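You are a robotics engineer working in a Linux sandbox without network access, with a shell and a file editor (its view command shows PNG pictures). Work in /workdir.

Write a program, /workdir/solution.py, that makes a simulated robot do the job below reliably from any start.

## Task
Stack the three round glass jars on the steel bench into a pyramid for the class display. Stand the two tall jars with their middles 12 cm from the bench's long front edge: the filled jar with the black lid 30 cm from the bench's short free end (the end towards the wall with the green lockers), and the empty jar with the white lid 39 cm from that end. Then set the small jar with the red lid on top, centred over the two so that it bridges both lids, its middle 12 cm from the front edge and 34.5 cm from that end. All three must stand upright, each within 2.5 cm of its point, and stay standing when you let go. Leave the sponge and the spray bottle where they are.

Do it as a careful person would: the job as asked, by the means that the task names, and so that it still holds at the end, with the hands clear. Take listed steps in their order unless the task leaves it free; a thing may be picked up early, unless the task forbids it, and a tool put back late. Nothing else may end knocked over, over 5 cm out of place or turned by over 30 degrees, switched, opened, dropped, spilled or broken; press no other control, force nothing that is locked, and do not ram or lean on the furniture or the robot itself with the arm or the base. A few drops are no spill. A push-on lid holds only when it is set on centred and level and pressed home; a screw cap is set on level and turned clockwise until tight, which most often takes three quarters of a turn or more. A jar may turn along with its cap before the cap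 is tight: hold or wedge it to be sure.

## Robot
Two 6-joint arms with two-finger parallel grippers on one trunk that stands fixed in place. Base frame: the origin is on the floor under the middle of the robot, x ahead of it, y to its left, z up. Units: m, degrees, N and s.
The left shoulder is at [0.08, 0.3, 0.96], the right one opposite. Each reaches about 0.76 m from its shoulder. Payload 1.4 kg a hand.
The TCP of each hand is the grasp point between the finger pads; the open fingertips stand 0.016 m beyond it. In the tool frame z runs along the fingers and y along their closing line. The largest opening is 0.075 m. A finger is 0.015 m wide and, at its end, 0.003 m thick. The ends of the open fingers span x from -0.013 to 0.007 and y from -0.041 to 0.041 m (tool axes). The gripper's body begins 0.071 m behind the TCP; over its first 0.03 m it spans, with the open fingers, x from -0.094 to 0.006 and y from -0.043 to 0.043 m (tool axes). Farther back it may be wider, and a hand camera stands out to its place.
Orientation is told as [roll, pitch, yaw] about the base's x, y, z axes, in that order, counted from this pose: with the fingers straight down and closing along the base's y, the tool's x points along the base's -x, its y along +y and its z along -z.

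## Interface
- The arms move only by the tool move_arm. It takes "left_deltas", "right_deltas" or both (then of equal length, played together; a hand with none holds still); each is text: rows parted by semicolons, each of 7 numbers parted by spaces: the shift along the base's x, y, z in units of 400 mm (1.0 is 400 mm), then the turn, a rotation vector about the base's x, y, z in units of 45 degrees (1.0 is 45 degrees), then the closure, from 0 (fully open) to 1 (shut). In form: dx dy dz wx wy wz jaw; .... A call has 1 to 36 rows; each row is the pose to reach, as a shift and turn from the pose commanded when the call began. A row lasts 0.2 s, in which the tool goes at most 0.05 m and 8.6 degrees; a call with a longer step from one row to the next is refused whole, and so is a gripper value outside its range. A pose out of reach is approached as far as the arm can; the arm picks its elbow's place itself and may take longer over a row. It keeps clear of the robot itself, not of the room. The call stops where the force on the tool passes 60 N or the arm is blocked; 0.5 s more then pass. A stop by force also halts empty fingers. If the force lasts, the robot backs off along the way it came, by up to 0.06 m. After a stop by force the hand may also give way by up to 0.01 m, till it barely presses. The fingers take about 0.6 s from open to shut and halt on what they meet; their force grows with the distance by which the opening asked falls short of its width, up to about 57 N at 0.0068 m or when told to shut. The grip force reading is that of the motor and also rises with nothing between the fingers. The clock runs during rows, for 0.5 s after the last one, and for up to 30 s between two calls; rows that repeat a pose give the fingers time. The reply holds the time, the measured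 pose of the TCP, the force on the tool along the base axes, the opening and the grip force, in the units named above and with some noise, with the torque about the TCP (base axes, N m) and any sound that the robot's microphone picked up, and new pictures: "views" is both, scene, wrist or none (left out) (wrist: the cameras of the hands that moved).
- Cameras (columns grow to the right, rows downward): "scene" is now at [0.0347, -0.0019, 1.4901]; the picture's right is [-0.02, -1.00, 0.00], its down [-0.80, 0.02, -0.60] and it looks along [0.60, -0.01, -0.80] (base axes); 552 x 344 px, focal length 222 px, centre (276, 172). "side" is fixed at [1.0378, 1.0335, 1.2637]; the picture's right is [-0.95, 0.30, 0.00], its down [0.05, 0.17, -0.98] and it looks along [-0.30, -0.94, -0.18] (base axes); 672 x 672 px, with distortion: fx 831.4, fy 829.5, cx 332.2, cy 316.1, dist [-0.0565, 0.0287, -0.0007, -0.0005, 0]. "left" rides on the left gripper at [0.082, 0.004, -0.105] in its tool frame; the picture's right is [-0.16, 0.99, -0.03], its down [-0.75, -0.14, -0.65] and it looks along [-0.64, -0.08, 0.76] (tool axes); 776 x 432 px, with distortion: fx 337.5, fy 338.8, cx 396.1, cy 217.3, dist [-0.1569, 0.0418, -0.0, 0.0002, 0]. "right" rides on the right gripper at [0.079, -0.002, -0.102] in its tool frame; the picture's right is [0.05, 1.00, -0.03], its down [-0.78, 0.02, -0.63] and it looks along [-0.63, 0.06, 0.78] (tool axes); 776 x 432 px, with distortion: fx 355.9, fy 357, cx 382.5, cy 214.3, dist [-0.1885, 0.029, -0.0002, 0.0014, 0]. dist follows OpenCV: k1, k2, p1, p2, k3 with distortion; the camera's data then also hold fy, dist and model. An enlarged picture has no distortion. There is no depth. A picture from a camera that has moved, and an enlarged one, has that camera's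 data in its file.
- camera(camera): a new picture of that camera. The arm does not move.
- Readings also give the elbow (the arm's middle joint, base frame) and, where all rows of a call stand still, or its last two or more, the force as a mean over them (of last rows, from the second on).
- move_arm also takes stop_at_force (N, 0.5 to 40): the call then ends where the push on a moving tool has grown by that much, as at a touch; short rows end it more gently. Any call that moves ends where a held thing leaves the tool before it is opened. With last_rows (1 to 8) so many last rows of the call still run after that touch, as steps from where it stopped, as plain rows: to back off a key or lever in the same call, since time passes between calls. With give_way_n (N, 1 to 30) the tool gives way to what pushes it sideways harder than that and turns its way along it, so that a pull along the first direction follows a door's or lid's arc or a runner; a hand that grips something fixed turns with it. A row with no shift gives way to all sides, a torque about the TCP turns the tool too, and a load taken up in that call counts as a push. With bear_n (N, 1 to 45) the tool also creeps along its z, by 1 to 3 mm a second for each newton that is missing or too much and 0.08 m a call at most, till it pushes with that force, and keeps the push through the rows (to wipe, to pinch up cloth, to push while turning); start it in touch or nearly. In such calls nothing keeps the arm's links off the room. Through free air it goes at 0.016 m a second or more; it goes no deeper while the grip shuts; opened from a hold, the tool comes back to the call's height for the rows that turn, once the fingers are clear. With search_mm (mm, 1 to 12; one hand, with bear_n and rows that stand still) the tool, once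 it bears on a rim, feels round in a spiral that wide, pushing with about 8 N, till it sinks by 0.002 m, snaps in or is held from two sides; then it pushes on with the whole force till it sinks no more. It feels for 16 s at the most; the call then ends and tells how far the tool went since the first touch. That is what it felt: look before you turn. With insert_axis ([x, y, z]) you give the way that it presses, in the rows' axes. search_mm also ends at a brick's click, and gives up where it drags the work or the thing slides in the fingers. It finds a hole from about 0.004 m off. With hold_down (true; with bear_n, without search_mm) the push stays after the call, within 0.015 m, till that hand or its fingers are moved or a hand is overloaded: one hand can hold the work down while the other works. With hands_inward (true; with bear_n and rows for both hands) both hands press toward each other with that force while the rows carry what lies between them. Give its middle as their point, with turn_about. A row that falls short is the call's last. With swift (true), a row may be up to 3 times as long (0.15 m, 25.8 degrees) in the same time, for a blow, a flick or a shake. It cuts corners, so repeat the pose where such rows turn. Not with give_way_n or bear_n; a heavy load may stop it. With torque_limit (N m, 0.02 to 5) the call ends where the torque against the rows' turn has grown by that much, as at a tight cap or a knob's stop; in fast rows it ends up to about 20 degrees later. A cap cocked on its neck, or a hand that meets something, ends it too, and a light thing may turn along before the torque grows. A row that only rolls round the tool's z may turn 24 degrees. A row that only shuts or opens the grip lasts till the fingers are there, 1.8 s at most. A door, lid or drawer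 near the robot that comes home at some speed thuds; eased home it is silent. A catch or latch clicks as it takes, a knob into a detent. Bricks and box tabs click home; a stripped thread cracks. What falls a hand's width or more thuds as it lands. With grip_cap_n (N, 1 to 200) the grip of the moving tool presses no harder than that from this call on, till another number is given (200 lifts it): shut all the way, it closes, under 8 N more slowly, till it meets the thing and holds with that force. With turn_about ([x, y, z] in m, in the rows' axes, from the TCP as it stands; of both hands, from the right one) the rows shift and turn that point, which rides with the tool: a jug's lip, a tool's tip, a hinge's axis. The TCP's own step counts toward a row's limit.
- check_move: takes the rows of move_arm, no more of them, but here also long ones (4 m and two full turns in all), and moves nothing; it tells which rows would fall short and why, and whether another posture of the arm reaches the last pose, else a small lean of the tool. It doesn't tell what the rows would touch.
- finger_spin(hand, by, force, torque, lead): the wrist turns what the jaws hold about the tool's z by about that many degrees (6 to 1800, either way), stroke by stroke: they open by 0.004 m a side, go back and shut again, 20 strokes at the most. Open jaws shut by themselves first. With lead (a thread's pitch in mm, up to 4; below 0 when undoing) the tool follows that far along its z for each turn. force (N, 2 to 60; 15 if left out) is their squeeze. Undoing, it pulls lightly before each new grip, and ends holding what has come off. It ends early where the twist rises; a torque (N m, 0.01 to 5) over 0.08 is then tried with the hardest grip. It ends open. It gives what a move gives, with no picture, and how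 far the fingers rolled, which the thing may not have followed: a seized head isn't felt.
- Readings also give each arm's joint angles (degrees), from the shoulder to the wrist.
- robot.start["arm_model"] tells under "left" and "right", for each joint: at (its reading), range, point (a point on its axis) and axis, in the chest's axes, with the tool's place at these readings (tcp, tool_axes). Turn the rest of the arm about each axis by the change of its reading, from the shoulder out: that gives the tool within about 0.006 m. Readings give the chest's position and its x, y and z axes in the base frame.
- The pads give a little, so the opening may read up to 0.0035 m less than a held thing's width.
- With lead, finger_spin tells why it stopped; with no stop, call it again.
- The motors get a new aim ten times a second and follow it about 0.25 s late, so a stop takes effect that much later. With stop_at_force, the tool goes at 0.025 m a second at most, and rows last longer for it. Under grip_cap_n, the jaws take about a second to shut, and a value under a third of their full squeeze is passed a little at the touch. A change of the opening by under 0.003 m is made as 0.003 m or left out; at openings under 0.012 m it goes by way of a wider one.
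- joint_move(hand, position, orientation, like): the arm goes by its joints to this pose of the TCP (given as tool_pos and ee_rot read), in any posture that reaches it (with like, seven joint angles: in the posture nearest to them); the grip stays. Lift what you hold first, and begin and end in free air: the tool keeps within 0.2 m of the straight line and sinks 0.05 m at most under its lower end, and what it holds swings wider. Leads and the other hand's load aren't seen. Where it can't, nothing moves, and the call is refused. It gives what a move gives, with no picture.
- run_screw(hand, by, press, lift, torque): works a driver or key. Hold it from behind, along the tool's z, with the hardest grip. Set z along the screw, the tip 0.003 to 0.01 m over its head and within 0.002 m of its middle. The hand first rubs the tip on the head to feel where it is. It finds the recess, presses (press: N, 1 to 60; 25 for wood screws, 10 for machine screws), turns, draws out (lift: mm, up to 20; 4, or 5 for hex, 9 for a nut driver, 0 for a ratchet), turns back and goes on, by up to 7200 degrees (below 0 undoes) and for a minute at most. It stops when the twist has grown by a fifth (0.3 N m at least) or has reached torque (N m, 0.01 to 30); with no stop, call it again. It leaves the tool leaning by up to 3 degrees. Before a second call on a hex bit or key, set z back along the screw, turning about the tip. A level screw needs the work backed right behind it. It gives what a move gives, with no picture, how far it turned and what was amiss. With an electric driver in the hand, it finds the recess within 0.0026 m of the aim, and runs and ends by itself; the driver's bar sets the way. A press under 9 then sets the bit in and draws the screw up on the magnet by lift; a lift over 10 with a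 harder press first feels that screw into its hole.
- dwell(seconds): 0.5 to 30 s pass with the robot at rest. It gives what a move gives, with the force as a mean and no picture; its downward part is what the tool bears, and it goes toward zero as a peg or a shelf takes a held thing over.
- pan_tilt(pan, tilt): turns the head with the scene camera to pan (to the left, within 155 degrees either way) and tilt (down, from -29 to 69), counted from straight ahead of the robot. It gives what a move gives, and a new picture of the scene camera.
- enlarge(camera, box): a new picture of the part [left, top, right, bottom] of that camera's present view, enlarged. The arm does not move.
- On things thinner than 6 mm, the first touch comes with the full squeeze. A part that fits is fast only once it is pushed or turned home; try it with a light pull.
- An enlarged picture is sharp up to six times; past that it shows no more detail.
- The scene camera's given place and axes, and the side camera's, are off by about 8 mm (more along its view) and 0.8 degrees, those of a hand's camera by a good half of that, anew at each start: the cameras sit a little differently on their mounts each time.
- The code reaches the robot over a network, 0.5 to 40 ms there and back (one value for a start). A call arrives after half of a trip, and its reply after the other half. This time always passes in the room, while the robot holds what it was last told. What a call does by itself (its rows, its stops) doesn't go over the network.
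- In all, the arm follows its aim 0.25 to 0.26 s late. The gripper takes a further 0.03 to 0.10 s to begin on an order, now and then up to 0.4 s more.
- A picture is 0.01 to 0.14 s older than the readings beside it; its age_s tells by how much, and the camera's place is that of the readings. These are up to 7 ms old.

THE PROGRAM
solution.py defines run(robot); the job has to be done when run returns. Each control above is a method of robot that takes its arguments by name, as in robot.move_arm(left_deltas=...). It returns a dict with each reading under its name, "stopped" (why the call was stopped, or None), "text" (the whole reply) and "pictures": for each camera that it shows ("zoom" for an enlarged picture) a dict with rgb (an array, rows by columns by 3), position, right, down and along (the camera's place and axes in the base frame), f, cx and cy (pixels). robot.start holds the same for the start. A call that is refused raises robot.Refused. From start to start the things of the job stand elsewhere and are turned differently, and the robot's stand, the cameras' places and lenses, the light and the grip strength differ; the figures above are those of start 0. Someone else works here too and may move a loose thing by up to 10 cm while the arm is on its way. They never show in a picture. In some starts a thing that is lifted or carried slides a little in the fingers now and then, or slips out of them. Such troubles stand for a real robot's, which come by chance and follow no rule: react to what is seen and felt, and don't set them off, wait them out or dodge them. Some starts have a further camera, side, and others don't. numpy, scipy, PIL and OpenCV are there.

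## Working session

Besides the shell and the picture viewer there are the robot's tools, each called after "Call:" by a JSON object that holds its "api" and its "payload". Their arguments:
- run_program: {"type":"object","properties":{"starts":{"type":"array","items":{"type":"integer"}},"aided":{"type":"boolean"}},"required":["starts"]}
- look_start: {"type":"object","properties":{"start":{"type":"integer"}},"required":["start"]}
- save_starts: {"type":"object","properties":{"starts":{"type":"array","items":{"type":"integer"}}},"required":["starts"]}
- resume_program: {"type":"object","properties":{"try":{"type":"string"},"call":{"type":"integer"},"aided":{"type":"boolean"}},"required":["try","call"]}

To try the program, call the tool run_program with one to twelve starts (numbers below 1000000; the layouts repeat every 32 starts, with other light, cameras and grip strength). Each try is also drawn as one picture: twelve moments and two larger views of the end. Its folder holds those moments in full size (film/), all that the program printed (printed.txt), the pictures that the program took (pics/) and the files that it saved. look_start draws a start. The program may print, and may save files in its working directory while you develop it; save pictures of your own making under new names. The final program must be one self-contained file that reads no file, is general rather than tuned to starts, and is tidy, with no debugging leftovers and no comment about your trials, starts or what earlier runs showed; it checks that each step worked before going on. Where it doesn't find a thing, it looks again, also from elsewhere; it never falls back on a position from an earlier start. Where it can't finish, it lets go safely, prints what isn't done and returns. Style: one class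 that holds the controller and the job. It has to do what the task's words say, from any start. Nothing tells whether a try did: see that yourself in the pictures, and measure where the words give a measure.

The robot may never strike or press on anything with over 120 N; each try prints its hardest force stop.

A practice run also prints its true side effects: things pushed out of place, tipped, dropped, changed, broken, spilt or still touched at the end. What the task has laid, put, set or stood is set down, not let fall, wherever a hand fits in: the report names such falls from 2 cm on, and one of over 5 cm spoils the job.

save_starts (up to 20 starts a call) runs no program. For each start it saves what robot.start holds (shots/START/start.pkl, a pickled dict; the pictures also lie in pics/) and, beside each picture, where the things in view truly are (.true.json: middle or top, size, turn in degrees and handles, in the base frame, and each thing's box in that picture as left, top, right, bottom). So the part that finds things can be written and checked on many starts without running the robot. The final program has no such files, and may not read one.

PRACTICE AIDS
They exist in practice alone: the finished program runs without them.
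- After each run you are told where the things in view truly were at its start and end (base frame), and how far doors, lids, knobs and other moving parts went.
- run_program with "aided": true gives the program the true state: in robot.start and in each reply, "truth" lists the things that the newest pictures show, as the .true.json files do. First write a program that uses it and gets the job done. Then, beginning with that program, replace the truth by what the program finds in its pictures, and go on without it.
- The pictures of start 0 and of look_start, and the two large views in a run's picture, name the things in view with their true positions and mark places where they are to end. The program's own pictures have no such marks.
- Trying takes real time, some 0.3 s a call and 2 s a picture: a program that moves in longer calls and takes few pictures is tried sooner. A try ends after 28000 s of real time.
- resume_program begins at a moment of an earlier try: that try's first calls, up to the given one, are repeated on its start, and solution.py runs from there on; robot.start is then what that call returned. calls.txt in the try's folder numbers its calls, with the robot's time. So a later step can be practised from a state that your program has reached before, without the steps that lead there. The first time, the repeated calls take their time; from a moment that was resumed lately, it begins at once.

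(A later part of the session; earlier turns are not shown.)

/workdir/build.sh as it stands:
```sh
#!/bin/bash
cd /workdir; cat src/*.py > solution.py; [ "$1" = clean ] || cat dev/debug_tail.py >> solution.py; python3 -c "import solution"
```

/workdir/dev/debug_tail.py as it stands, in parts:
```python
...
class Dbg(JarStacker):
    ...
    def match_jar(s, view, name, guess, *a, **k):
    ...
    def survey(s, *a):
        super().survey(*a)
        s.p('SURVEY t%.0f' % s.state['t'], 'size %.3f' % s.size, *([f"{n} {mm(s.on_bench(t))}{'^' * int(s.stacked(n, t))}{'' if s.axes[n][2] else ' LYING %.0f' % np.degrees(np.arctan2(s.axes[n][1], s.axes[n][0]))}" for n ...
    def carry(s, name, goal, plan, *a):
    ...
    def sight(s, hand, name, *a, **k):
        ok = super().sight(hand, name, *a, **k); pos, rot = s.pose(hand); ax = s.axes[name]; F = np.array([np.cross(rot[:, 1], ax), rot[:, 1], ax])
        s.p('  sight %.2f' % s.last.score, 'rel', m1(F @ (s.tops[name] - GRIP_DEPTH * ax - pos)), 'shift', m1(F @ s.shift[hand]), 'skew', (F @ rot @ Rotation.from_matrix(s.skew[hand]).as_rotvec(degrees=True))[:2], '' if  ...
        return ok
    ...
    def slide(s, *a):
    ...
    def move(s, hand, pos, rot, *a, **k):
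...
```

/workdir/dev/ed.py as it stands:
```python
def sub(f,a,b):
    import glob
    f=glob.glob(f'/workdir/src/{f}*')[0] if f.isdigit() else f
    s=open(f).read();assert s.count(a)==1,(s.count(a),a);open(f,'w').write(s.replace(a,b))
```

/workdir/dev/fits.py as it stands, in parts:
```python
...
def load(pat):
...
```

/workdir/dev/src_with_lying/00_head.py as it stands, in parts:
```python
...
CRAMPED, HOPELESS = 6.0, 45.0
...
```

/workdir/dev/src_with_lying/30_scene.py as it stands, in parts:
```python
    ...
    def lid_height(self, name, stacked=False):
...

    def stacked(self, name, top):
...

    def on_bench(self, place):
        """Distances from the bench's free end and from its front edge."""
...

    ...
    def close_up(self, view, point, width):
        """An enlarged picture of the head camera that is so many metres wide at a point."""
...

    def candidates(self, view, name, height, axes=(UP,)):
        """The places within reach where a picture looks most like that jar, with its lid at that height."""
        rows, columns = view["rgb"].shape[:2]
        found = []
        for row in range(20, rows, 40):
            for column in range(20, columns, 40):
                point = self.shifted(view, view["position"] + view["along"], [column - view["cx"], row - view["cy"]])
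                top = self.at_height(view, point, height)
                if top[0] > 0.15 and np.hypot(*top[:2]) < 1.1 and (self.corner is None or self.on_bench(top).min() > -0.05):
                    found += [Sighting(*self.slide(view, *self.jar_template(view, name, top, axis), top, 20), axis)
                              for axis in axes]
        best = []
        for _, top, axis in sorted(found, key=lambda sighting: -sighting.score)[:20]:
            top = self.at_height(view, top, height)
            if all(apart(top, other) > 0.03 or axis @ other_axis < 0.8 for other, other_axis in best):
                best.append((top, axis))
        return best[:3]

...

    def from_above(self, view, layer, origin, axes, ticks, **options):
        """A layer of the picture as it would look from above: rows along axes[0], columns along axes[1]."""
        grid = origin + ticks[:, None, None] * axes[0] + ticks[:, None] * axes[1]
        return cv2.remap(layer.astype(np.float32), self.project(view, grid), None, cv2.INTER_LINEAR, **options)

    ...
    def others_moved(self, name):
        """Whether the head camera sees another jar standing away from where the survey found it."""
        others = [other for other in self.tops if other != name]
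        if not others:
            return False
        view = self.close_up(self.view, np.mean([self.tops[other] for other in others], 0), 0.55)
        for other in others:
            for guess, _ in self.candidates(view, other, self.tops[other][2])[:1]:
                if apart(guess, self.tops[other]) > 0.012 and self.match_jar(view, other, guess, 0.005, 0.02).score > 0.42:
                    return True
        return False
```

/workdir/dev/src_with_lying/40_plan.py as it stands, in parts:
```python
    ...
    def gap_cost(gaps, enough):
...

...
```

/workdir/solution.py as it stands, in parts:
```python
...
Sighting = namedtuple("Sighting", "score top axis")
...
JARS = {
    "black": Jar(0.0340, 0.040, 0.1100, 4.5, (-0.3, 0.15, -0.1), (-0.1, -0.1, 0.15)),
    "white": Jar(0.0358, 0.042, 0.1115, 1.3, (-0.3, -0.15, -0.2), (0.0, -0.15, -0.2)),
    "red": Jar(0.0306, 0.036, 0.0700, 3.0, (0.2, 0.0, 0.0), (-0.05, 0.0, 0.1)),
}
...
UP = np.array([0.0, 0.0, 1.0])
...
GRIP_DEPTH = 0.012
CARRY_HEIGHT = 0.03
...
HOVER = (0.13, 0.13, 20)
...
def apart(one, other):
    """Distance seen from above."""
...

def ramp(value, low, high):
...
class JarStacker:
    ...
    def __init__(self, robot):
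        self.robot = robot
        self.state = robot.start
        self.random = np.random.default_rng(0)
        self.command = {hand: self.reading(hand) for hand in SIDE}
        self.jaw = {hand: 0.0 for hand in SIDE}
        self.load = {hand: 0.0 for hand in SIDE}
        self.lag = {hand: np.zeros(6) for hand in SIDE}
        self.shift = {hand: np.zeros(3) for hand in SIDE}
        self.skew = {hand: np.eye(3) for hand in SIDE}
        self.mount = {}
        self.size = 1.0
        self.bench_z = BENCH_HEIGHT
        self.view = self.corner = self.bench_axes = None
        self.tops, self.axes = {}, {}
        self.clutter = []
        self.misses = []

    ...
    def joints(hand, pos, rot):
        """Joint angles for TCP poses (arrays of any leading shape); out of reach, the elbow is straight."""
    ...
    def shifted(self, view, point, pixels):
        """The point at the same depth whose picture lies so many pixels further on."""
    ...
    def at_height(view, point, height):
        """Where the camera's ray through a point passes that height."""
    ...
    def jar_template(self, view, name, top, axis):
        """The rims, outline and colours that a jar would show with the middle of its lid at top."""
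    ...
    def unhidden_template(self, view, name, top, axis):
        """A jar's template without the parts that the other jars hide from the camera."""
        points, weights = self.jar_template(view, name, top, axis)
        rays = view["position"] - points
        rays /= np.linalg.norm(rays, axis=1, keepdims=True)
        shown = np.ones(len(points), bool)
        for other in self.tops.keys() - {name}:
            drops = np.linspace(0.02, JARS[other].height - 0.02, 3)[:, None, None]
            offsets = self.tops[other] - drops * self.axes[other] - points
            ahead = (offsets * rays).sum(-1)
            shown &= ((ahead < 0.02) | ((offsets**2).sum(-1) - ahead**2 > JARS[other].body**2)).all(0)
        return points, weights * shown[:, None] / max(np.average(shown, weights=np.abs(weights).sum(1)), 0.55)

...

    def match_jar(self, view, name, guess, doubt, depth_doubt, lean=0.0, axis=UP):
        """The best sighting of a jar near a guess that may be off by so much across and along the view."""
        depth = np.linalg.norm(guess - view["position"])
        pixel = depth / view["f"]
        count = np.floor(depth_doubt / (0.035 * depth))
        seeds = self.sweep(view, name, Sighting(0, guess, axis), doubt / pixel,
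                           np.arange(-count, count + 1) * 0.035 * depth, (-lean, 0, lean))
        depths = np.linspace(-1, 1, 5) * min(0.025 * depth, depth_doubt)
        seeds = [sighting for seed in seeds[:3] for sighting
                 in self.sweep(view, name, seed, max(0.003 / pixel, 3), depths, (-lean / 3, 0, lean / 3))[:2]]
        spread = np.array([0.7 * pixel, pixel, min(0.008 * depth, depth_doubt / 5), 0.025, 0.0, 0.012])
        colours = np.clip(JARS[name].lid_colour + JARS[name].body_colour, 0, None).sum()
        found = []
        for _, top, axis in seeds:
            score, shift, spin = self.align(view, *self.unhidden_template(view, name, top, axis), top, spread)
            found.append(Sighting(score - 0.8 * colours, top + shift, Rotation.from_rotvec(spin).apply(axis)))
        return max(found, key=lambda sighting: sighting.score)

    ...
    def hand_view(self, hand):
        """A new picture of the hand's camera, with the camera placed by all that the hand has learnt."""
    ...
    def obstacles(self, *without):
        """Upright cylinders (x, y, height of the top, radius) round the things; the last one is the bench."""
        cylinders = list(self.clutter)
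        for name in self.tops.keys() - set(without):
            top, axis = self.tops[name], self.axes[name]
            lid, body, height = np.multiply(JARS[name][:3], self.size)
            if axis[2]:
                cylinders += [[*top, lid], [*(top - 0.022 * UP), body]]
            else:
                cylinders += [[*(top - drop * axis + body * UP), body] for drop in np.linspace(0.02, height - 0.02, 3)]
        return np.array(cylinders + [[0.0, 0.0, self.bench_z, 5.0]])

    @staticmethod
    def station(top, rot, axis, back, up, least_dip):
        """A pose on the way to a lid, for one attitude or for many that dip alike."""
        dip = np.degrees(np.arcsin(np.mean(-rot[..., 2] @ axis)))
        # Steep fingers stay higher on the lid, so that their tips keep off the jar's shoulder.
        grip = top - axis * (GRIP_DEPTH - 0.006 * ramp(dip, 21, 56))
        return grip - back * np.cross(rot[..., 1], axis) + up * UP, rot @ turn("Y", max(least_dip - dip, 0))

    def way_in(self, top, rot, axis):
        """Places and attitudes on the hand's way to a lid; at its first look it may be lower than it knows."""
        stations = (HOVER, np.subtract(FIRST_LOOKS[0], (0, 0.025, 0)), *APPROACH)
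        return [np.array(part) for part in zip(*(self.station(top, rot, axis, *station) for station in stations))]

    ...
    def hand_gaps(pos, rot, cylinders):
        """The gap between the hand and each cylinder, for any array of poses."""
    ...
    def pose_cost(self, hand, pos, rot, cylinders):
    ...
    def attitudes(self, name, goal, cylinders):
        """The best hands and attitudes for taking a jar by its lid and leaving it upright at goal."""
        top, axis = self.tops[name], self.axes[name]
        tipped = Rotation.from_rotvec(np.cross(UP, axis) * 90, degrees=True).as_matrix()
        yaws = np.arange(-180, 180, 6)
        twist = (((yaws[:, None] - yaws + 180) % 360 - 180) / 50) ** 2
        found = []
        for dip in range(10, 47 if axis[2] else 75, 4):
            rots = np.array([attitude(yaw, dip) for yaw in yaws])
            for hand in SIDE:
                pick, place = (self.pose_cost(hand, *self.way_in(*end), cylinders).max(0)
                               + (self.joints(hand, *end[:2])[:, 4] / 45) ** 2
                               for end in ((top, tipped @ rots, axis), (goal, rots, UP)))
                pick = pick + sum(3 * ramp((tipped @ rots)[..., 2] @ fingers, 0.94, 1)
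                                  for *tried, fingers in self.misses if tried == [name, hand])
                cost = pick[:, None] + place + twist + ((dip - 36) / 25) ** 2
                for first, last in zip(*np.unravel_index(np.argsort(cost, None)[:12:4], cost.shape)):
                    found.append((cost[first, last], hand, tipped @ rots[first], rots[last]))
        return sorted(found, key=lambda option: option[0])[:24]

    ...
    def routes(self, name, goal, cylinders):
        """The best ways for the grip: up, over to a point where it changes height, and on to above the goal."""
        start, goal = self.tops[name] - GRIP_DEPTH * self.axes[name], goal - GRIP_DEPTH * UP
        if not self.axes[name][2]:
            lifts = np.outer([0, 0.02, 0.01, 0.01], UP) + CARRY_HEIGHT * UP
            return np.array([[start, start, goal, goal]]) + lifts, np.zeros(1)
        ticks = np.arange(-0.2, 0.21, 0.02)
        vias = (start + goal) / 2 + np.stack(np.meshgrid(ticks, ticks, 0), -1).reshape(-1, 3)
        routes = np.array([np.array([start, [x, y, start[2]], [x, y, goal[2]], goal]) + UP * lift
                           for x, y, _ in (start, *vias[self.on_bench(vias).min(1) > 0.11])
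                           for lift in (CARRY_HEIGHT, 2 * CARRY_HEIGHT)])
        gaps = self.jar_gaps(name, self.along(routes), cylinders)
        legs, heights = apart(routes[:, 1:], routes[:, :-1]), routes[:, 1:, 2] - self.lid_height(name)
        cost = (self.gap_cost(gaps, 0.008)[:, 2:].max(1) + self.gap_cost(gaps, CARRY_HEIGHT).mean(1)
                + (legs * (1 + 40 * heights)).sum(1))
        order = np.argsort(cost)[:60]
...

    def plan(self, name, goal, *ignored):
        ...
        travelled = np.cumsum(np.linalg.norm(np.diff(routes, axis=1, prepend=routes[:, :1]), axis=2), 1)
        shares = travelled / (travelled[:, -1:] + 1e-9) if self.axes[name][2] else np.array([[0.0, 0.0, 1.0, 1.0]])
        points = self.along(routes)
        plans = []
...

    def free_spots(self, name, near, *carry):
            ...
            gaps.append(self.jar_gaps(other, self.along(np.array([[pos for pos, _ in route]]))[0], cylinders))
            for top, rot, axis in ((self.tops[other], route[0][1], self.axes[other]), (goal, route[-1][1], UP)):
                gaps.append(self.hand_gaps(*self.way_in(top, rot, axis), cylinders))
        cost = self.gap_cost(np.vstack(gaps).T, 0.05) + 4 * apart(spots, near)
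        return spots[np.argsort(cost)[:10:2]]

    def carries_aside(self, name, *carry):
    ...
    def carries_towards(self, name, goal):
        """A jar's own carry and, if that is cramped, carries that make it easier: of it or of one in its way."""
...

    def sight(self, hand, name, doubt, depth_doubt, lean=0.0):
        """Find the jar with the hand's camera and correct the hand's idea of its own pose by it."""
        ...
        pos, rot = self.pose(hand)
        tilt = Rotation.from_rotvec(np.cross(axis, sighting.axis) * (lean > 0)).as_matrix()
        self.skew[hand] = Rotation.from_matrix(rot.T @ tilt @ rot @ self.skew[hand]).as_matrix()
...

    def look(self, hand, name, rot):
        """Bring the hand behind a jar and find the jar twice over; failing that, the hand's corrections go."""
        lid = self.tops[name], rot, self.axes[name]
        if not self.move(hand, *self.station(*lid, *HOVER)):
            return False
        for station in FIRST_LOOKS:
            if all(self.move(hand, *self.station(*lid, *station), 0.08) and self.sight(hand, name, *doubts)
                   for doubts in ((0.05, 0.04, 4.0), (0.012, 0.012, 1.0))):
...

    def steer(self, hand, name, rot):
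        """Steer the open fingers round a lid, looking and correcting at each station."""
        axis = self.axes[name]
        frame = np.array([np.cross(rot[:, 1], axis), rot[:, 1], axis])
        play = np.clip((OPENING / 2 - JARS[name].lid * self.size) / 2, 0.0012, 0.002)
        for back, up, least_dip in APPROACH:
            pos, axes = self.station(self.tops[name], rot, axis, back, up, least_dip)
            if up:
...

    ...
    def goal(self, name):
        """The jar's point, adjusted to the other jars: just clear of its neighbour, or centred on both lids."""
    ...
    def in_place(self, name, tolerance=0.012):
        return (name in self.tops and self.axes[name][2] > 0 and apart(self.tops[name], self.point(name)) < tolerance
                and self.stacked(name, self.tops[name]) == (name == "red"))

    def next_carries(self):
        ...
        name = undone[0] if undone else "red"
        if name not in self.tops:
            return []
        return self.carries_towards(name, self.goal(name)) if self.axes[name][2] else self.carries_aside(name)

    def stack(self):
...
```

```bash
cd /workdir && cat > /tmp/e.py <<'EOF'
import sys; sys.path.insert(0,'dev')
from ed import sub
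sub('00','self.tops, self.axes = {}, {}','self.tops = {}')
sub('20','drops * self.axes[other] - points','drops * UP - points')
sub('20','depth_doubt, lean=0.0, axis=UP):','depth_doubt, lean=0.0):')
sub('20','Sighting(0, guess, axis)','Sighting(0, guess, UP)')
s=open('src/30_scene.py').read()
a=s.index('    def candidates(');b=s.index('    def from_above(')
s=s[:a]+'''    def candidates(self, view, name, height):
        """The places within reach where a picture looks most like that jar, with its lid at that height."""
        rows, columns = view["rgb"].shape[:2]
        found = []
        for row in range(20, rows, 40):
            for column in range(20, columns, 40):
                point = self.shifted(view, view["position"] + view["along"], [column - view["cx"], row - view["cy"]])
                top = self.at_height(view, point, height)
                near = top[0] > 0.15 and np.hypot(*top[:2]) < 1.1
                if near and (self.corner is None or self.on_bench(top).min() > -0.05):
                    found.append(self.slide(view, *self.jar_template(view, name, top, UP), top, 20))
        best = []
        for _, top in sorted(found, key=lambda match: -match[0])[:20]:
            top = self.at_height(view, top, height)
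            if all(apart(top, other) > 0.03 for other in best):
                best.append(top)
        return best[:3]

    def guesses(self, view, name, expected):
        """Where to look for a jar: where it is expected, then wherever the picture or a closer one suggests."""
        yield from expected
        yield from self.candidates(view, name, self.lid_height(name))
        known = expected or list(self.tops.values())
        if known:
            yield from self.candidates(self.close_up(view, np.mean(known, 0), 0.75), name, self.lid_height(name))

    def find_jar(self, view, name, expected):
        """Note where the middle of a jar's lid is, if a close-up clearly shows the jar standing."""
        for guess in self.guesses(view, name, expected):
            if expected and apart(np.array(expected), guess).min() > 0.3:
                continue
            close = self.close_up(view, guess - UP * JARS[name].height / 2, 0.32)
            score, top, _ = self.match_jar(close, name, guess, 0.025, 0.14 if self.corner is None else 0.02)
            if score < 0.36:
                continue
            if self.corner is not None:
                top = self.at_height(view, top, self.lid_height(name, self.stacked(name, top)))
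            self.tops[name] = top
            return True
        return False

'''+s[b:]
open('src/30_scene.py','w').write(s)
sub('30','''            for guess, _ in self.candidates(view, other, self.tops[other][2])[:1]:
                if apart(guess, self.tops[other]) > 0.012 and self.match_jar(view, other, guess, 0.005, 0.02).score > 0.42:
''','''            for guess in self.candidates(view, other, self.tops[other][2])[:1]:
                elsewhere = apart(guess, self.tops[other]) > 0.012
                if elsewhere and self.match_jar(view, other, guess, 0.005, 0.02).score > 0.42:
''')
sub('40','''            top, axis = self.tops[name], self.axes[name]
            lid, body, height = np.multiply(JARS[name][:3], self.size)
            if axis[2]:
                cylinders += [[*top, lid], [*(top - 0.022 * UP), body]]
            else:
                cylinders += [[*(top - drop * axis + body * UP), body] for drop in np.linspace(0.02, height - 0.02, 3)]
''','''            top, jar = self.tops[name], JARS[name]
            cylinders += [[*top, jar.lid * self.size], [*(top - 0.022 * UP), jar.body * self.size]]
''')
sub('40','def station(top, rot, axis, back','def station(top, rot, back')
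sub('40','np.mean(-rot[..., 2] @ axis)','np.mean(-rot[..., 2, 2])')
sub('40','grip = top - axis * (GRIP','grip = top - UP * (GRIP')
sub('40','np.cross(rot[..., 1], axis)','np.cross(rot[..., 1], UP)')
sub('40','def way_in(self, top, rot, axis):','def way_in(self, top, rot):')
sub('40','self.station(top, rot, axis, *station)','self.station(top, rot, *station)')
sub('40','''and leaving it upright at goal."""
        top, axis = self.tops[name], self.axes[name]
        tipped = Rotation.from_rotvec(np.cross(UP, axis) * 90, degrees=True).as_matrix()
''','''and leaving it at goal."""
''')
sub('40','range(10, 47 if axis[2] else 75, 4)','range(10, 47, 4)')
sub('40','''                pick, place = (self.pose_cost(hand, *self.way_in(*end), cylinders).max(0)
                               + (self.joints(hand, *end[:2])[:, 4] / 45) ** 2
                               for end in ((top, tipped @ rots, axis), (goal, rots, UP)))
                pick = pick + sum(3 * ramp((tipped @ rots)[..., 2] @ fingers, 0.94, 1)
''','''                pick, place = (self.pose_cost(hand, *self.way_in(top, rots), cylinders).max(0)
                               + (self.joints(hand, top, rots)[:, 4] / 45) ** 2 for top in (self.tops[name], goal))
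                pick = pick + sum(3 * ramp(rots[..., 2] @ fingers, 0.94, 1)
''')
sub('40','hand, tipped @ rots[first], rots[last]','hand, rots[first], rots[last]')
sub('40','''self.tops[name] - GRIP_DEPTH * self.axes[name], goal - GRIP_DEPTH * UP
        if not self.axes[name][2]:
            lifts = np.outer([0, 0.02, 0.01, 0.01], UP) + CARRY_HEIGHT * UP
            return np.array([[start, start, goal, goal]]) + lifts, np.zeros(1)
''','''self.tops[name] - GRIP_DEPTH * UP, goal - GRIP_DEPTH * UP
''')
sub('40',' if self.axes[name][2] else np.array([[0.0, 0.0, 1.0, 1.0]])','')
sub('40','''            for top, rot, axis in ((self.tops[other], route[0][1], self.axes[other]), (goal, route[-1][1], UP)):
                gaps.append(self.hand_gaps(*self.way_in(top, rot, axis), cylinders))
''','''            for top, rot in ((self.tops[other], route[0][1]), (goal, route[-1][1])):
                gaps.append(self.hand_gaps(*self.way_in(top, rot), cylinders))
''')
sub('50','''        top, axis = self.tops[name], self.axes[name]
        sighting = self.match_jar(self.hand_view(hand), name, top, doubt, depth_doubt, lean, axis)
''','''        top = self.tops[name]
        sighting = self.match_jar(self.hand_view(hand), name, top, doubt, depth_doubt, lean)
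''')
sub('50','np.cross(axis, sighting.axis)','np.cross(UP, sighting.axis)')
sub('50','''        lid = self.tops[name], rot, self.axes[name]
        if not self.move(hand, *self.station(*lid, *HOVER)):''','''        top = self.tops[name]
        if not self.move(hand, *self.station(top, rot, *HOVER)):''')
sub('50','*self.station(*lid, *station)','*self.station(top, rot, *station)')
sub('50','''        axis = self.axes[name]
        frame = np.array([np.cross(rot[:, 1], axis), rot[:, 1], axis])
''','''        frame = np.array([np.cross(rot[:, 1], UP), rot[:, 1], UP])
''')
sub('50','self.station(self.tops[name], rot, axis, back','self.station(self.tops[name], rot, back')
sub('50','''name in self.tops and self.axes[name][2] > 0 and apart''','name in self.tops and apart')
sub('50','''        if name not in self.tops:
            return []
        return self.carries_towards(name, self.goal(name)) if self.axes[name][2] else self.carries_aside(name)
''','''        return self.carries_towards(name, self.goal(name)) if name in self.tops else []
''')
sub('dev/debug_tail.py',"""{'' if s.axes[n][2] else ' LYING %.0f' % np.degrees(np.arctan2(s.axes[n][1], s.axes[n][0]))}""",'')
sub('dev/debug_tail.py','ax = s.axes[name]','ax = UP')
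EOF
python3 /tmp/e.py && grep -n "self.axes\b" src/*.py; ./build.sh && python3 -m pyflakes solution.py 2>&1 | head; awk 'length>120{print FILENAME": "FNR": "length}' src/*.py
```

```text
python3.13: No module named pyflakes
src/10_motion.py: 56: 121
src/30_scene.py: 76: 124
src/40_plan.py: 45: 126
```

```bash
cd /workdir && cat > /tmp/e.py <<'EOF'
import sys; sys.path.insert(0,'dev')
from ed import sub
sub('10','''        rows = [[*(pos - origin) / 0.4, *Rotation.from_matrix(rot @ axes.T).as_rotvec(degrees=True) / 45, self.jaw[hand]]
                for pos, rot in poses]
        text = ";".join(" ".join(f"{value:.5f}" for value in row) for row in rows)
''','''        rows = [[*(pos - origin) / 0.4, *Rotation.from_matrix(rot @ axes.T).as_rotvec(degrees=True) / 45]
                for pos, rot in poses]
        text = ";".join(" ".join(f"{value:.5f}" for value in (*row, self.jaw[hand])) for row in rows)
''')
sub('30','''        top = self.from_above(view, np.log(view["rgb"].mean(-1) + 10), origin, axes, ticks, borderMode=cv2.BORDER_REPLICATE)
''','''        brightness = np.log(view["rgb"].mean(-1) + 10)
        top = self.from_above(view, brightness, origin, axes, ticks, borderMode=cv2.BORDER_REPLICATE)
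''')
sub('40','''        return 10 * ramp(room, 45, 8) ** 3 + HOPELESS * (room < 5) + self.gap_cost(self.hand_gaps(pos, rot, cylinders), 0.012)
''','''        gaps = self.hand_gaps(pos, rot, cylinders)
        return 10 * ramp(room, 45, 8) ** 3 + HOPELESS * (room < 5) + self.gap_cost(gaps, 0.012)
''')
EOF
python3 /tmp/e.py && ./build.sh && ls runs | sed 's/.*start//' | sort -n | uniq | tr '\n' ' '
```

```text
0 1 2 3 4 5 6 7 8 9 10 11 12 13 14 15 16 17 18 19 34 37 43 75 
```

Call:
{"api": "run_program", "payload": {"starts": [96,97,98,99,100,101]}}

```text
start 96: the program ran to its end; ended at 198 s after 159 calls; force stops 0; side effects: none; picture: runs/019_start96/film.png
truly, at the start (base frame, m): specimen jar middle [0.689, -0.098, 0.921], turned -91.0 degrees; fluid worktop top [0.751, 0.048, 0.867], turned -91.0 degrees; screw-top jar middle [0.719, 0.106, 0.92], turned 85.0 degrees; specimen jar middle [0.552, 0.202, 0.901], turned 90.0 degrees; sponge middle [0.516, -0.232, 0.883]; lid middle [0.719, 0.106, 0.969], turned 85.0 degrees; fluid pump outlet valve middle [0.625, 0.557, 1.083], turned to -0.0 degrees (shut 0.0, open 90.0); fluid cupboard left door middle [0.46, 0.275, 0.469], turned to 0.0 degrees (shut 0.0, open 100.0); fluid cupboard right door middle [0.451, -0.165, 0.469], turned to 0.0 degrees (shut 0.0, open 100.0)
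truly, at the end (base frame, m): specimen jar middle [0.532, -0.092, 0.921], turned -86.0 degrees; fluid worktop top [0.751, 0.048, 0.867], turned -91.0 degrees; screw-top jar middle [0.535, -0.002, 0.92], turned 61.0 degrees; specimen jar middle [0.531, -0.045, 1.01], turned 77.0 degrees; sponge middle [0.516, -0.232, 0.883]; fluid pump outlet valve middle [0.625, 0.557, 1.083], turned to -0.0 degrees (shut 0.0, open 90.0)
truly, parts that move: fluid pump outlet valve turns from 0 (shut) to 90 (open) degrees: -0 at the start, -0 to -0 on the way, -0 at the end; fluid cupboard left door turns from 0 (shut) to 100 (open) degrees: 0 at the start, 0 to 0 on the way, 0 at the end; fluid cupboard right door turns from 0 (shut) to 100 (open) degrees: 0 at the start, 0 to 0 on the way, 0 at the end; second disinfectant bottle trigger turns from 0 (shut) to 20 (open) degrees: -0 at the start, -0 to -0 on the way, -0 at the end
The pyramid stands.

start 97: the program ran to its end; ended at 194 s after 165 calls; force stops 0; side effects: none; picture: runs/019_start97/film.png
truly, at the start (base frame, m): specimen jar middle [0.646, -0.114, 0.952], turned -102.0 degrees; fluid worktop top [0.729, 0.077, 0.896], turned -92.0 degrees; screw-top jar middle [0.658, 0.09, 0.951], turned -92.0 degrees; specimen jar middle [0.536, 0.145, 0.932], turned -112.0 degrees; sponge middle [0.467, -0.237, 0.912]; glycerol bottle middle [0.525, -0.273, 0.609], turned -57.0 degrees; wetting fluid bottle middle [0.604, 0.254, 0.609], turned -152.0 degrees; phenoxy mix bottle middle [0.531, -0.097, 0.609], turned -54.0 degrees; fluid cupboard left door middle [0.433, 0.318, 0.484], turned to 0.0 degrees (shut 0.0, open 100.0); lid middle [0.658, 0.09, 1.002], turned -92.0 degrees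; fluid cupboard right door middle [0.358, -0.139, 0.484], turned to 13.9 degrees (shut 0.0, open 100.0); wetting fluid bottle middle [0.611, 0.416, 0.609], turned -78.0 degrees
truly, at the end (base frame, m): specimen jar middle [0.497, -0.065, 0.952], turned -101.0 degrees; fluid worktop top [0.729, 0.077, 0.896], turned -92.0 degrees; screw-top jar middle [0.506, 0.034, 0.951], turned -127.0 degrees; specimen jar middle [0.502, -0.02, 1.044], turned -119.0 degrees; sponge middle [0.467, -0.237, 0.912]; fluid pump outlet valve middle [0.609, 0.607, 1.12], turned to -0.0 degrees (shut 0.0, open 90.0)
truly, parts that move: fluid cupboard left door turns from 0 (shut) to 100 (open) degrees: 0 at the start, 0 to 0 on the way, 0 at the end; fluid cupboard right door turns from 0 (shut) to 100 (open) degrees: 13.9 at the start, 13.9 to 13.9 on the way, 13.9 at the end; fluid pump outlet valve turns from 0 (shut) to 90 (open) degrees: -0 at the start, -0 to -0 on the way, -0 at the end; second disinfectant bottle trigger turns from 0 (shut) to 20 (open) degrees: -0 at the start, -0 to -0 on the way, -0 at the end
The pyramid stands.

start 98: the program ran to its end; ended at 157 s after 131 calls; force stops 0; side effects: none; picture: runs/019_start98/film.png
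truly, at the start (base frame, m): specimen jar middle [0.631, -0.118, 0.927], turned 100.0 degrees; fluid worktop top [0.7, 0.111, 0.872], turned -86.0 degrees; screw-top jar middle [0.63, 0.116, 0.926], turned -86.0 degrees; specimen jar middle [0.482, 0.146, 0.907], turned -162.0 degrees; sponge middle [0.499, -0.177, 0.889]; lid middle [0.63, 0.116, 0.976], turned -86.0 degrees; fluid cupboard left door middle [0.384, 0.313, 0.468], turned to 0.0 degrees (shut 0.0, open 100.0); fluid pump outlet valve middle [0.524, 0.615, 1.092], turned to -0.0 degrees (shut 0.0, open 90.0)
truly, at the end (base frame, m): specimen jar middle [0.495, -0.049, 0.927], turned 106.0 degrees; fluid worktop top [0.7, 0.111, 0.872], turned -86.0 degrees; screw-top jar middle [0.492, 0.042, 0.926], turned -86.0 degrees; specimen jar middle [0.49, -0.005, 1.018], turned -168.0 degrees; fluid pump outlet valve middle [0.524, 0.615, 1.092], turned to -0.0 degrees (shut 0.0, open 90.0); sponge middle [0.499, -0.177, 0.889]
truly, parts that move: fluid cupboard left door turns from 0 (shut) to 100 (open) degrees: 0 at the start, 0 to 0 on the way, 0 at the end; fluid pump outlet valve turns from 0 (shut) to 90 (open) degrees: -0 at the start, -0 to -0 on the way, -0 at the end; fluid pump switch turns from -24 (shut) to 24 (open) degrees: -24 at the start, -24 to -24 on the way, -24 at the end; second disinfectant bottle trigger turns from 0 (shut) to 20 (open) degrees: -0 at the start, -0 to -0 on the way, -0 at the end
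The pyramid stands.

start 99: the program ran to its end; ended at 167 s after 136 calls; force stops 0; side effects: none; picture: runs/019_start99/film.png
truly, at the start (base frame, m): specimen jar middle [0.66, -0.139, 0.943], turned 99.0 degrees; fluid worktop top [0.72, 0.022, 0.888], turned -92.0 degrees; screw-top jar middle [0.651, 0.035, 0.942], turned -92.0 degrees; specimen jar middle [0.511, 0.127, 0.923], turned 69.0 degrees; sponge middle [0.534, -0.298, 0.904]; fluid cupboard left door middle [0.427, 0.256, 0.483], turned to 0.0 degrees (shut 0.0, open 100.0); fluid cupboard right door middle [0.412, -0.191, 0.483], turned to 0.0 degrees (shut 0.0, open 100.0); fluid pump outlet valve middle [0.597, 0.542, 1.108], turned to -0.0 degrees (shut 0.0, open 90.0); lid middle [0.651, 0.035, 0.992], turned -92.0 degrees; disinfectant bottle middle [0.743, -0.342, 1.023], turned -138.0 degrees
truly, at the end (base frame, m): specimen jar middle [0.494, -0.122, 0.943], turned 99.0 degrees; fluid worktop top [0.72, 0.022, 0.888], turned -92.0 degrees; screw-top jar middle [0.5, -0.031, 0.942], turned -118.0 degrees; specimen jar middle [0.498, -0.078, 1.034], turned 63.0 degrees; fluid pump outlet valve middle [0.597, 0.542, 1.108], turned to -0.0 degrees (shut 0.0, open 90.0); sponge middle [0.534, -0.298, 0.904]; fluid pump switch middle [0.53, 0.699, 0.963], turned to -24.0 degrees (shut -24.0, open 24.0)
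truly, parts that move: fluid cupboard left door turns from 0 (shut) to 100 (open) degrees: 0 at the start, 0 to 0 on the way, 0 at the end; fluid cupboard right door turns from 0 (shut) to 100 (open) degrees: 0 at the start, 0 to 0 on the way, 0 at the end; fluid pump outlet valve turns from 0 (shut) to 90 (open) degrees: -0 at the start, -0 to -0 on the way, -0 at the end; fluid pump switch turns from -24 (shut) to 24 (open) degrees: -24 at the start, -24 to -24 on the way, -24 at the end; second disinfectant bottle trigger turns from 0 (shut) to 20 (open) degrees: -0 at the start, -0 to -0 on the way, -0 at the end
The pyramid stands.

start 100: the program ran to its end; ended at 280 s after 236 calls; force stops 0; side effects: none; picture: runs/019_start100/film.png
truly, at the start (base frame, m): specimen jar middle [0.654, -0.054, 0.933], turned 176.0 degrees; fluid worktop top [0.747, 0.042, 0.878], turned -94.0 degrees; screw-top jar middle [0.696, 0.108, 0.932], turned -84.0 degrees; specimen jar middle [0.573, 0.164, 0.913], turned 122.0 degrees; sponge middle [0.543, -0.25, 0.894]; lid middle [0.696, 0.108, 0.982], turned -84.0 degrees; fluid cupboard left door middle [0.463, 0.288, 0.473], turned to 0.0 degrees (shut 0.0, open 100.0); fluid pump outlet valve middle [0.646, 0.566, 1.098], turned to -0.0 degrees (shut 0.0, open 90.0)
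truly, at the end (base frame, m): specimen jar middle [0.519, -0.084, 0.933], turned 176.0 degrees; fluid worktop top [0.747, 0.042, 0.878], turned -94.0 degrees; screw-top jar middle [0.533, 0.006, 0.932], turned -96.0 degrees; specimen jar middle [0.525, -0.038, 1.024], turned 121.0 degrees; sponge middle [0.543, -0.25, 0.894]; fluid pump outlet valve middle [0.646, 0.566, 1.098], turned to -0.0 degrees (shut 0.0, open 90.0)
truly, parts that move: fluid cupboard left door turns from 0 (shut) to 100 (open) degrees: 0 at the start, 0 to 0 on the way, 0 at the end; fluid pump outlet valve turns from 0 (shut) to 90 (open) degrees: -0 at the start, -0 to -0 on the way, -0 at the end; second disinfectant bottle trigger turns from 0 (shut) to 20 (open) degrees: -0 at the start, -0 to -0 on the way, -0 at the end
The pyramid stands.

start 101: the program ran to its end; ended at 182 s after 160 calls; force stops 0; side effects: none; picture: runs/019_start101/film.png
truly, at the start (base frame, m): specimen jar middle [0.63, -0.087, 0.941], turned -83.0 degrees; fluid worktop top [0.672, 0.069, 0.886], turned -83.0 degrees; screw-top jar middle [0.617, 0.091, 0.94], turned 87.0 degrees; specimen jar middle [0.496, 0.139, 0.921], turned -151.0 degrees; sponge middle [0.551, -0.262, 0.902]; fluid pump outlet valve middle [0.47, 0.563, 1.106], turned to -0.0 degrees (shut 0.0, open 90.0); fluid pump switch middle [0.38, 0.708, 0.961], turned to -24.0 degrees (shut -24.0, open 24.0); fluid pump pressure dial middle [0.367, 0.818, 0.971], turned to 0.0 degrees (shut 0.0, open 240.0); fluid cupboard right door middle [0.341, -0.203, 0.481], turned to 15.6 degrees (shut 0.0, open 100.0); glycerol bottle middle [0.602, -0.25, 0.604], turned -90.0 degrees; disinfectant bottle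 middle [0.726, -0.24, 1.021], turned -69.0 degrees; phenoxy mix bottle middle [0.571, -0.118, 0.604], turned -110.0 degrees
truly, at the end (base frame, m): specimen jar middle [0.47, -0.103, 0.941], turned -75.0 degrees; fluid worktop top [0.672, 0.069, 0.886], turned -83.0 degrees; screw-top jar middle [0.458, -0.016, 0.94], turned 87.0 degrees; specimen jar middle [0.463, -0.062, 1.032], turned -156.0 degrees; fluid pump outlet valve middle [0.47, 0.563, 1.106], turned to -0.0 degrees (shut 0.0, open 90.0); sponge middle [0.551, -0.262, 0.902]
truly, parts that move: fluid pump outlet valve turns from 0 (shut) to 90 (open) degrees: -0 at the start, -0 to -0 on the way, -0 at the end; fluid pump switch turns from -24 (shut) to 24 (open) degrees: -24 at the start, -24 to -24 on the way, -24 at the end; fluid pump pressure dial turns from 0 (shut) to 240 (open) degrees: 0 at the start, 0 to 0 on the way, 0 at the end; fluid cupboard right door turns from 0 (shut) to 100 (open) degrees: 15.6 at the start, 15.6 to 15.6 on the way, 15.6 at the end; second disinfectant bottle trigger turns from 0 (shut) to 20 (open) degrees: -0 at the start, -0 to -0 on the way, -0 at the end
The pyramid stands.
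```

```bash
cd /workdir && dev/sum.sh runs/019*; ls runs/019_start96 runs/019_start96/film | head -40; ls shots | tr '\n' ' '; python3 - <<'EOF'
import json,glob
for s in (0,1,2,32,33):
    for f in glob.glob(f'shots/{s}/pics/*scene*.true.json'):
        d=json.load(open(f))
        d=d if isinstance(d,list) else d.get('things',d)
        for t in d:
            if 'worktop' in t['name']: print(s,t)
EOF
```

```text
== 019_100 [b342,252 w506,280 r552,156] 8:b>300,120 R c0.3 d34 30:slid ASKEW 0.26 tilt 0.4 T2,1 [b302,121] 48:w>394,121 L c1.7 d26 TNone(0.32) [w403,124] 90:w>394,121 L c0.3 d38 110:SLIP z139 [w410,137] 118:w>394,121 L c0.3 d38 T0,5 [w393,126] 163:r>351,124 L c1.1 d34 183:SLIP z116 [r495,153] 191:r>351,124 L c1.0 d34 T0,0 [w392,128 r347,123^]
== 019_101 [b298,279 w477,288 r539,174] 8:b>300,120 R c0.3 d34 T4,0 T1,1 [b301,117 w476,288] 61:w>393,117 L c0.7 d38 T-2,-2 [w390,115] 106:r>348,116 L c1.1 d38 T-6,-3 T-2,-1 [w389,117 r342,114^]
== 019_96 [b296,277 w502,302 r594,132] 8:b>300,120 R c0.4 d26 15:LOST0.14 [b346,347 w502,301] 23:b>300,120 R c4.6 d10 T-1,-0 [b298,119 w502,302] 67:w>390,119 L c1.3 d18 T5,1 T-1,-1 [w389,118] 117:r>347,118 L c1.2 d34 T-1,1 [w389,120 r344,115^]
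== 019_97 [b260,269 w461,272 r510,150] 9:b>300,120 R c0.3 d34 14:LOST-0.08 16:LOST0.05 18:LOST0.10 [b331,218 w462,272] 26:b>300,120 R c0.2 d38 T2,7 T1,-2 [b302,120] 78:w>394,120 L c1.5 d30 T2,5 [w397,125] 118:r>353,122 L c1.0 d34 T-1,5 [w400,125 r346,122^]
== 019_98 [b224,252 w454,267 r494,124] 8:b>300,120 R c0.3 d38 T2,3 [b302,122] 48:w>394,122 L c0.5 d38 T-2,1 [w391,125] 88:r>350,124 L c1.0 d38 T-2,-4 [w391,126 r344,119^]
== 019_99 [b288,287 w462,272 r551,128] 8:b>300,120 R c0.4 d34 T-2,1 [b298,120] 49:w>390,120 L c1.2 d26 T-3,2 [w391,121] 93:r>348,120 L c1.2 d30 T-3,2 [b297,119 w390,122 r342,122^]
runs/019_start96:
calls.txt
dbg.txt
film
film.png
matches.pkl
pics
printed.txt
solution.py

runs/019_start96/film:
00_0s.png
01_17s.png
02_31s.png
03_48s.png
04_64s.png
05_81s.png
06_93s.png
07_112s.png
08_133s.png
09_156s.png
10_185s.png
11_198s.png
0 1 10 11 12 13 14 15 16 17 18 19 2 3 4 5 6 7 8 9 0 {'name': 'fluid worktop', 'top': [0.751, 0.048, 0.867], 'size': [0.884, 0.648], 'yaw': -91.0}
1 {'name': 'fluid worktop', 'top': [0.729, 0.077, 0.896], 'size': [0.915, 0.671], 'yaw': -92.0}
2 {'name': 'fluid worktop', 'top': [0.7, 0.111, 0.872], 'size': [0.9, 0.66], 'yaw': -86.0}
```

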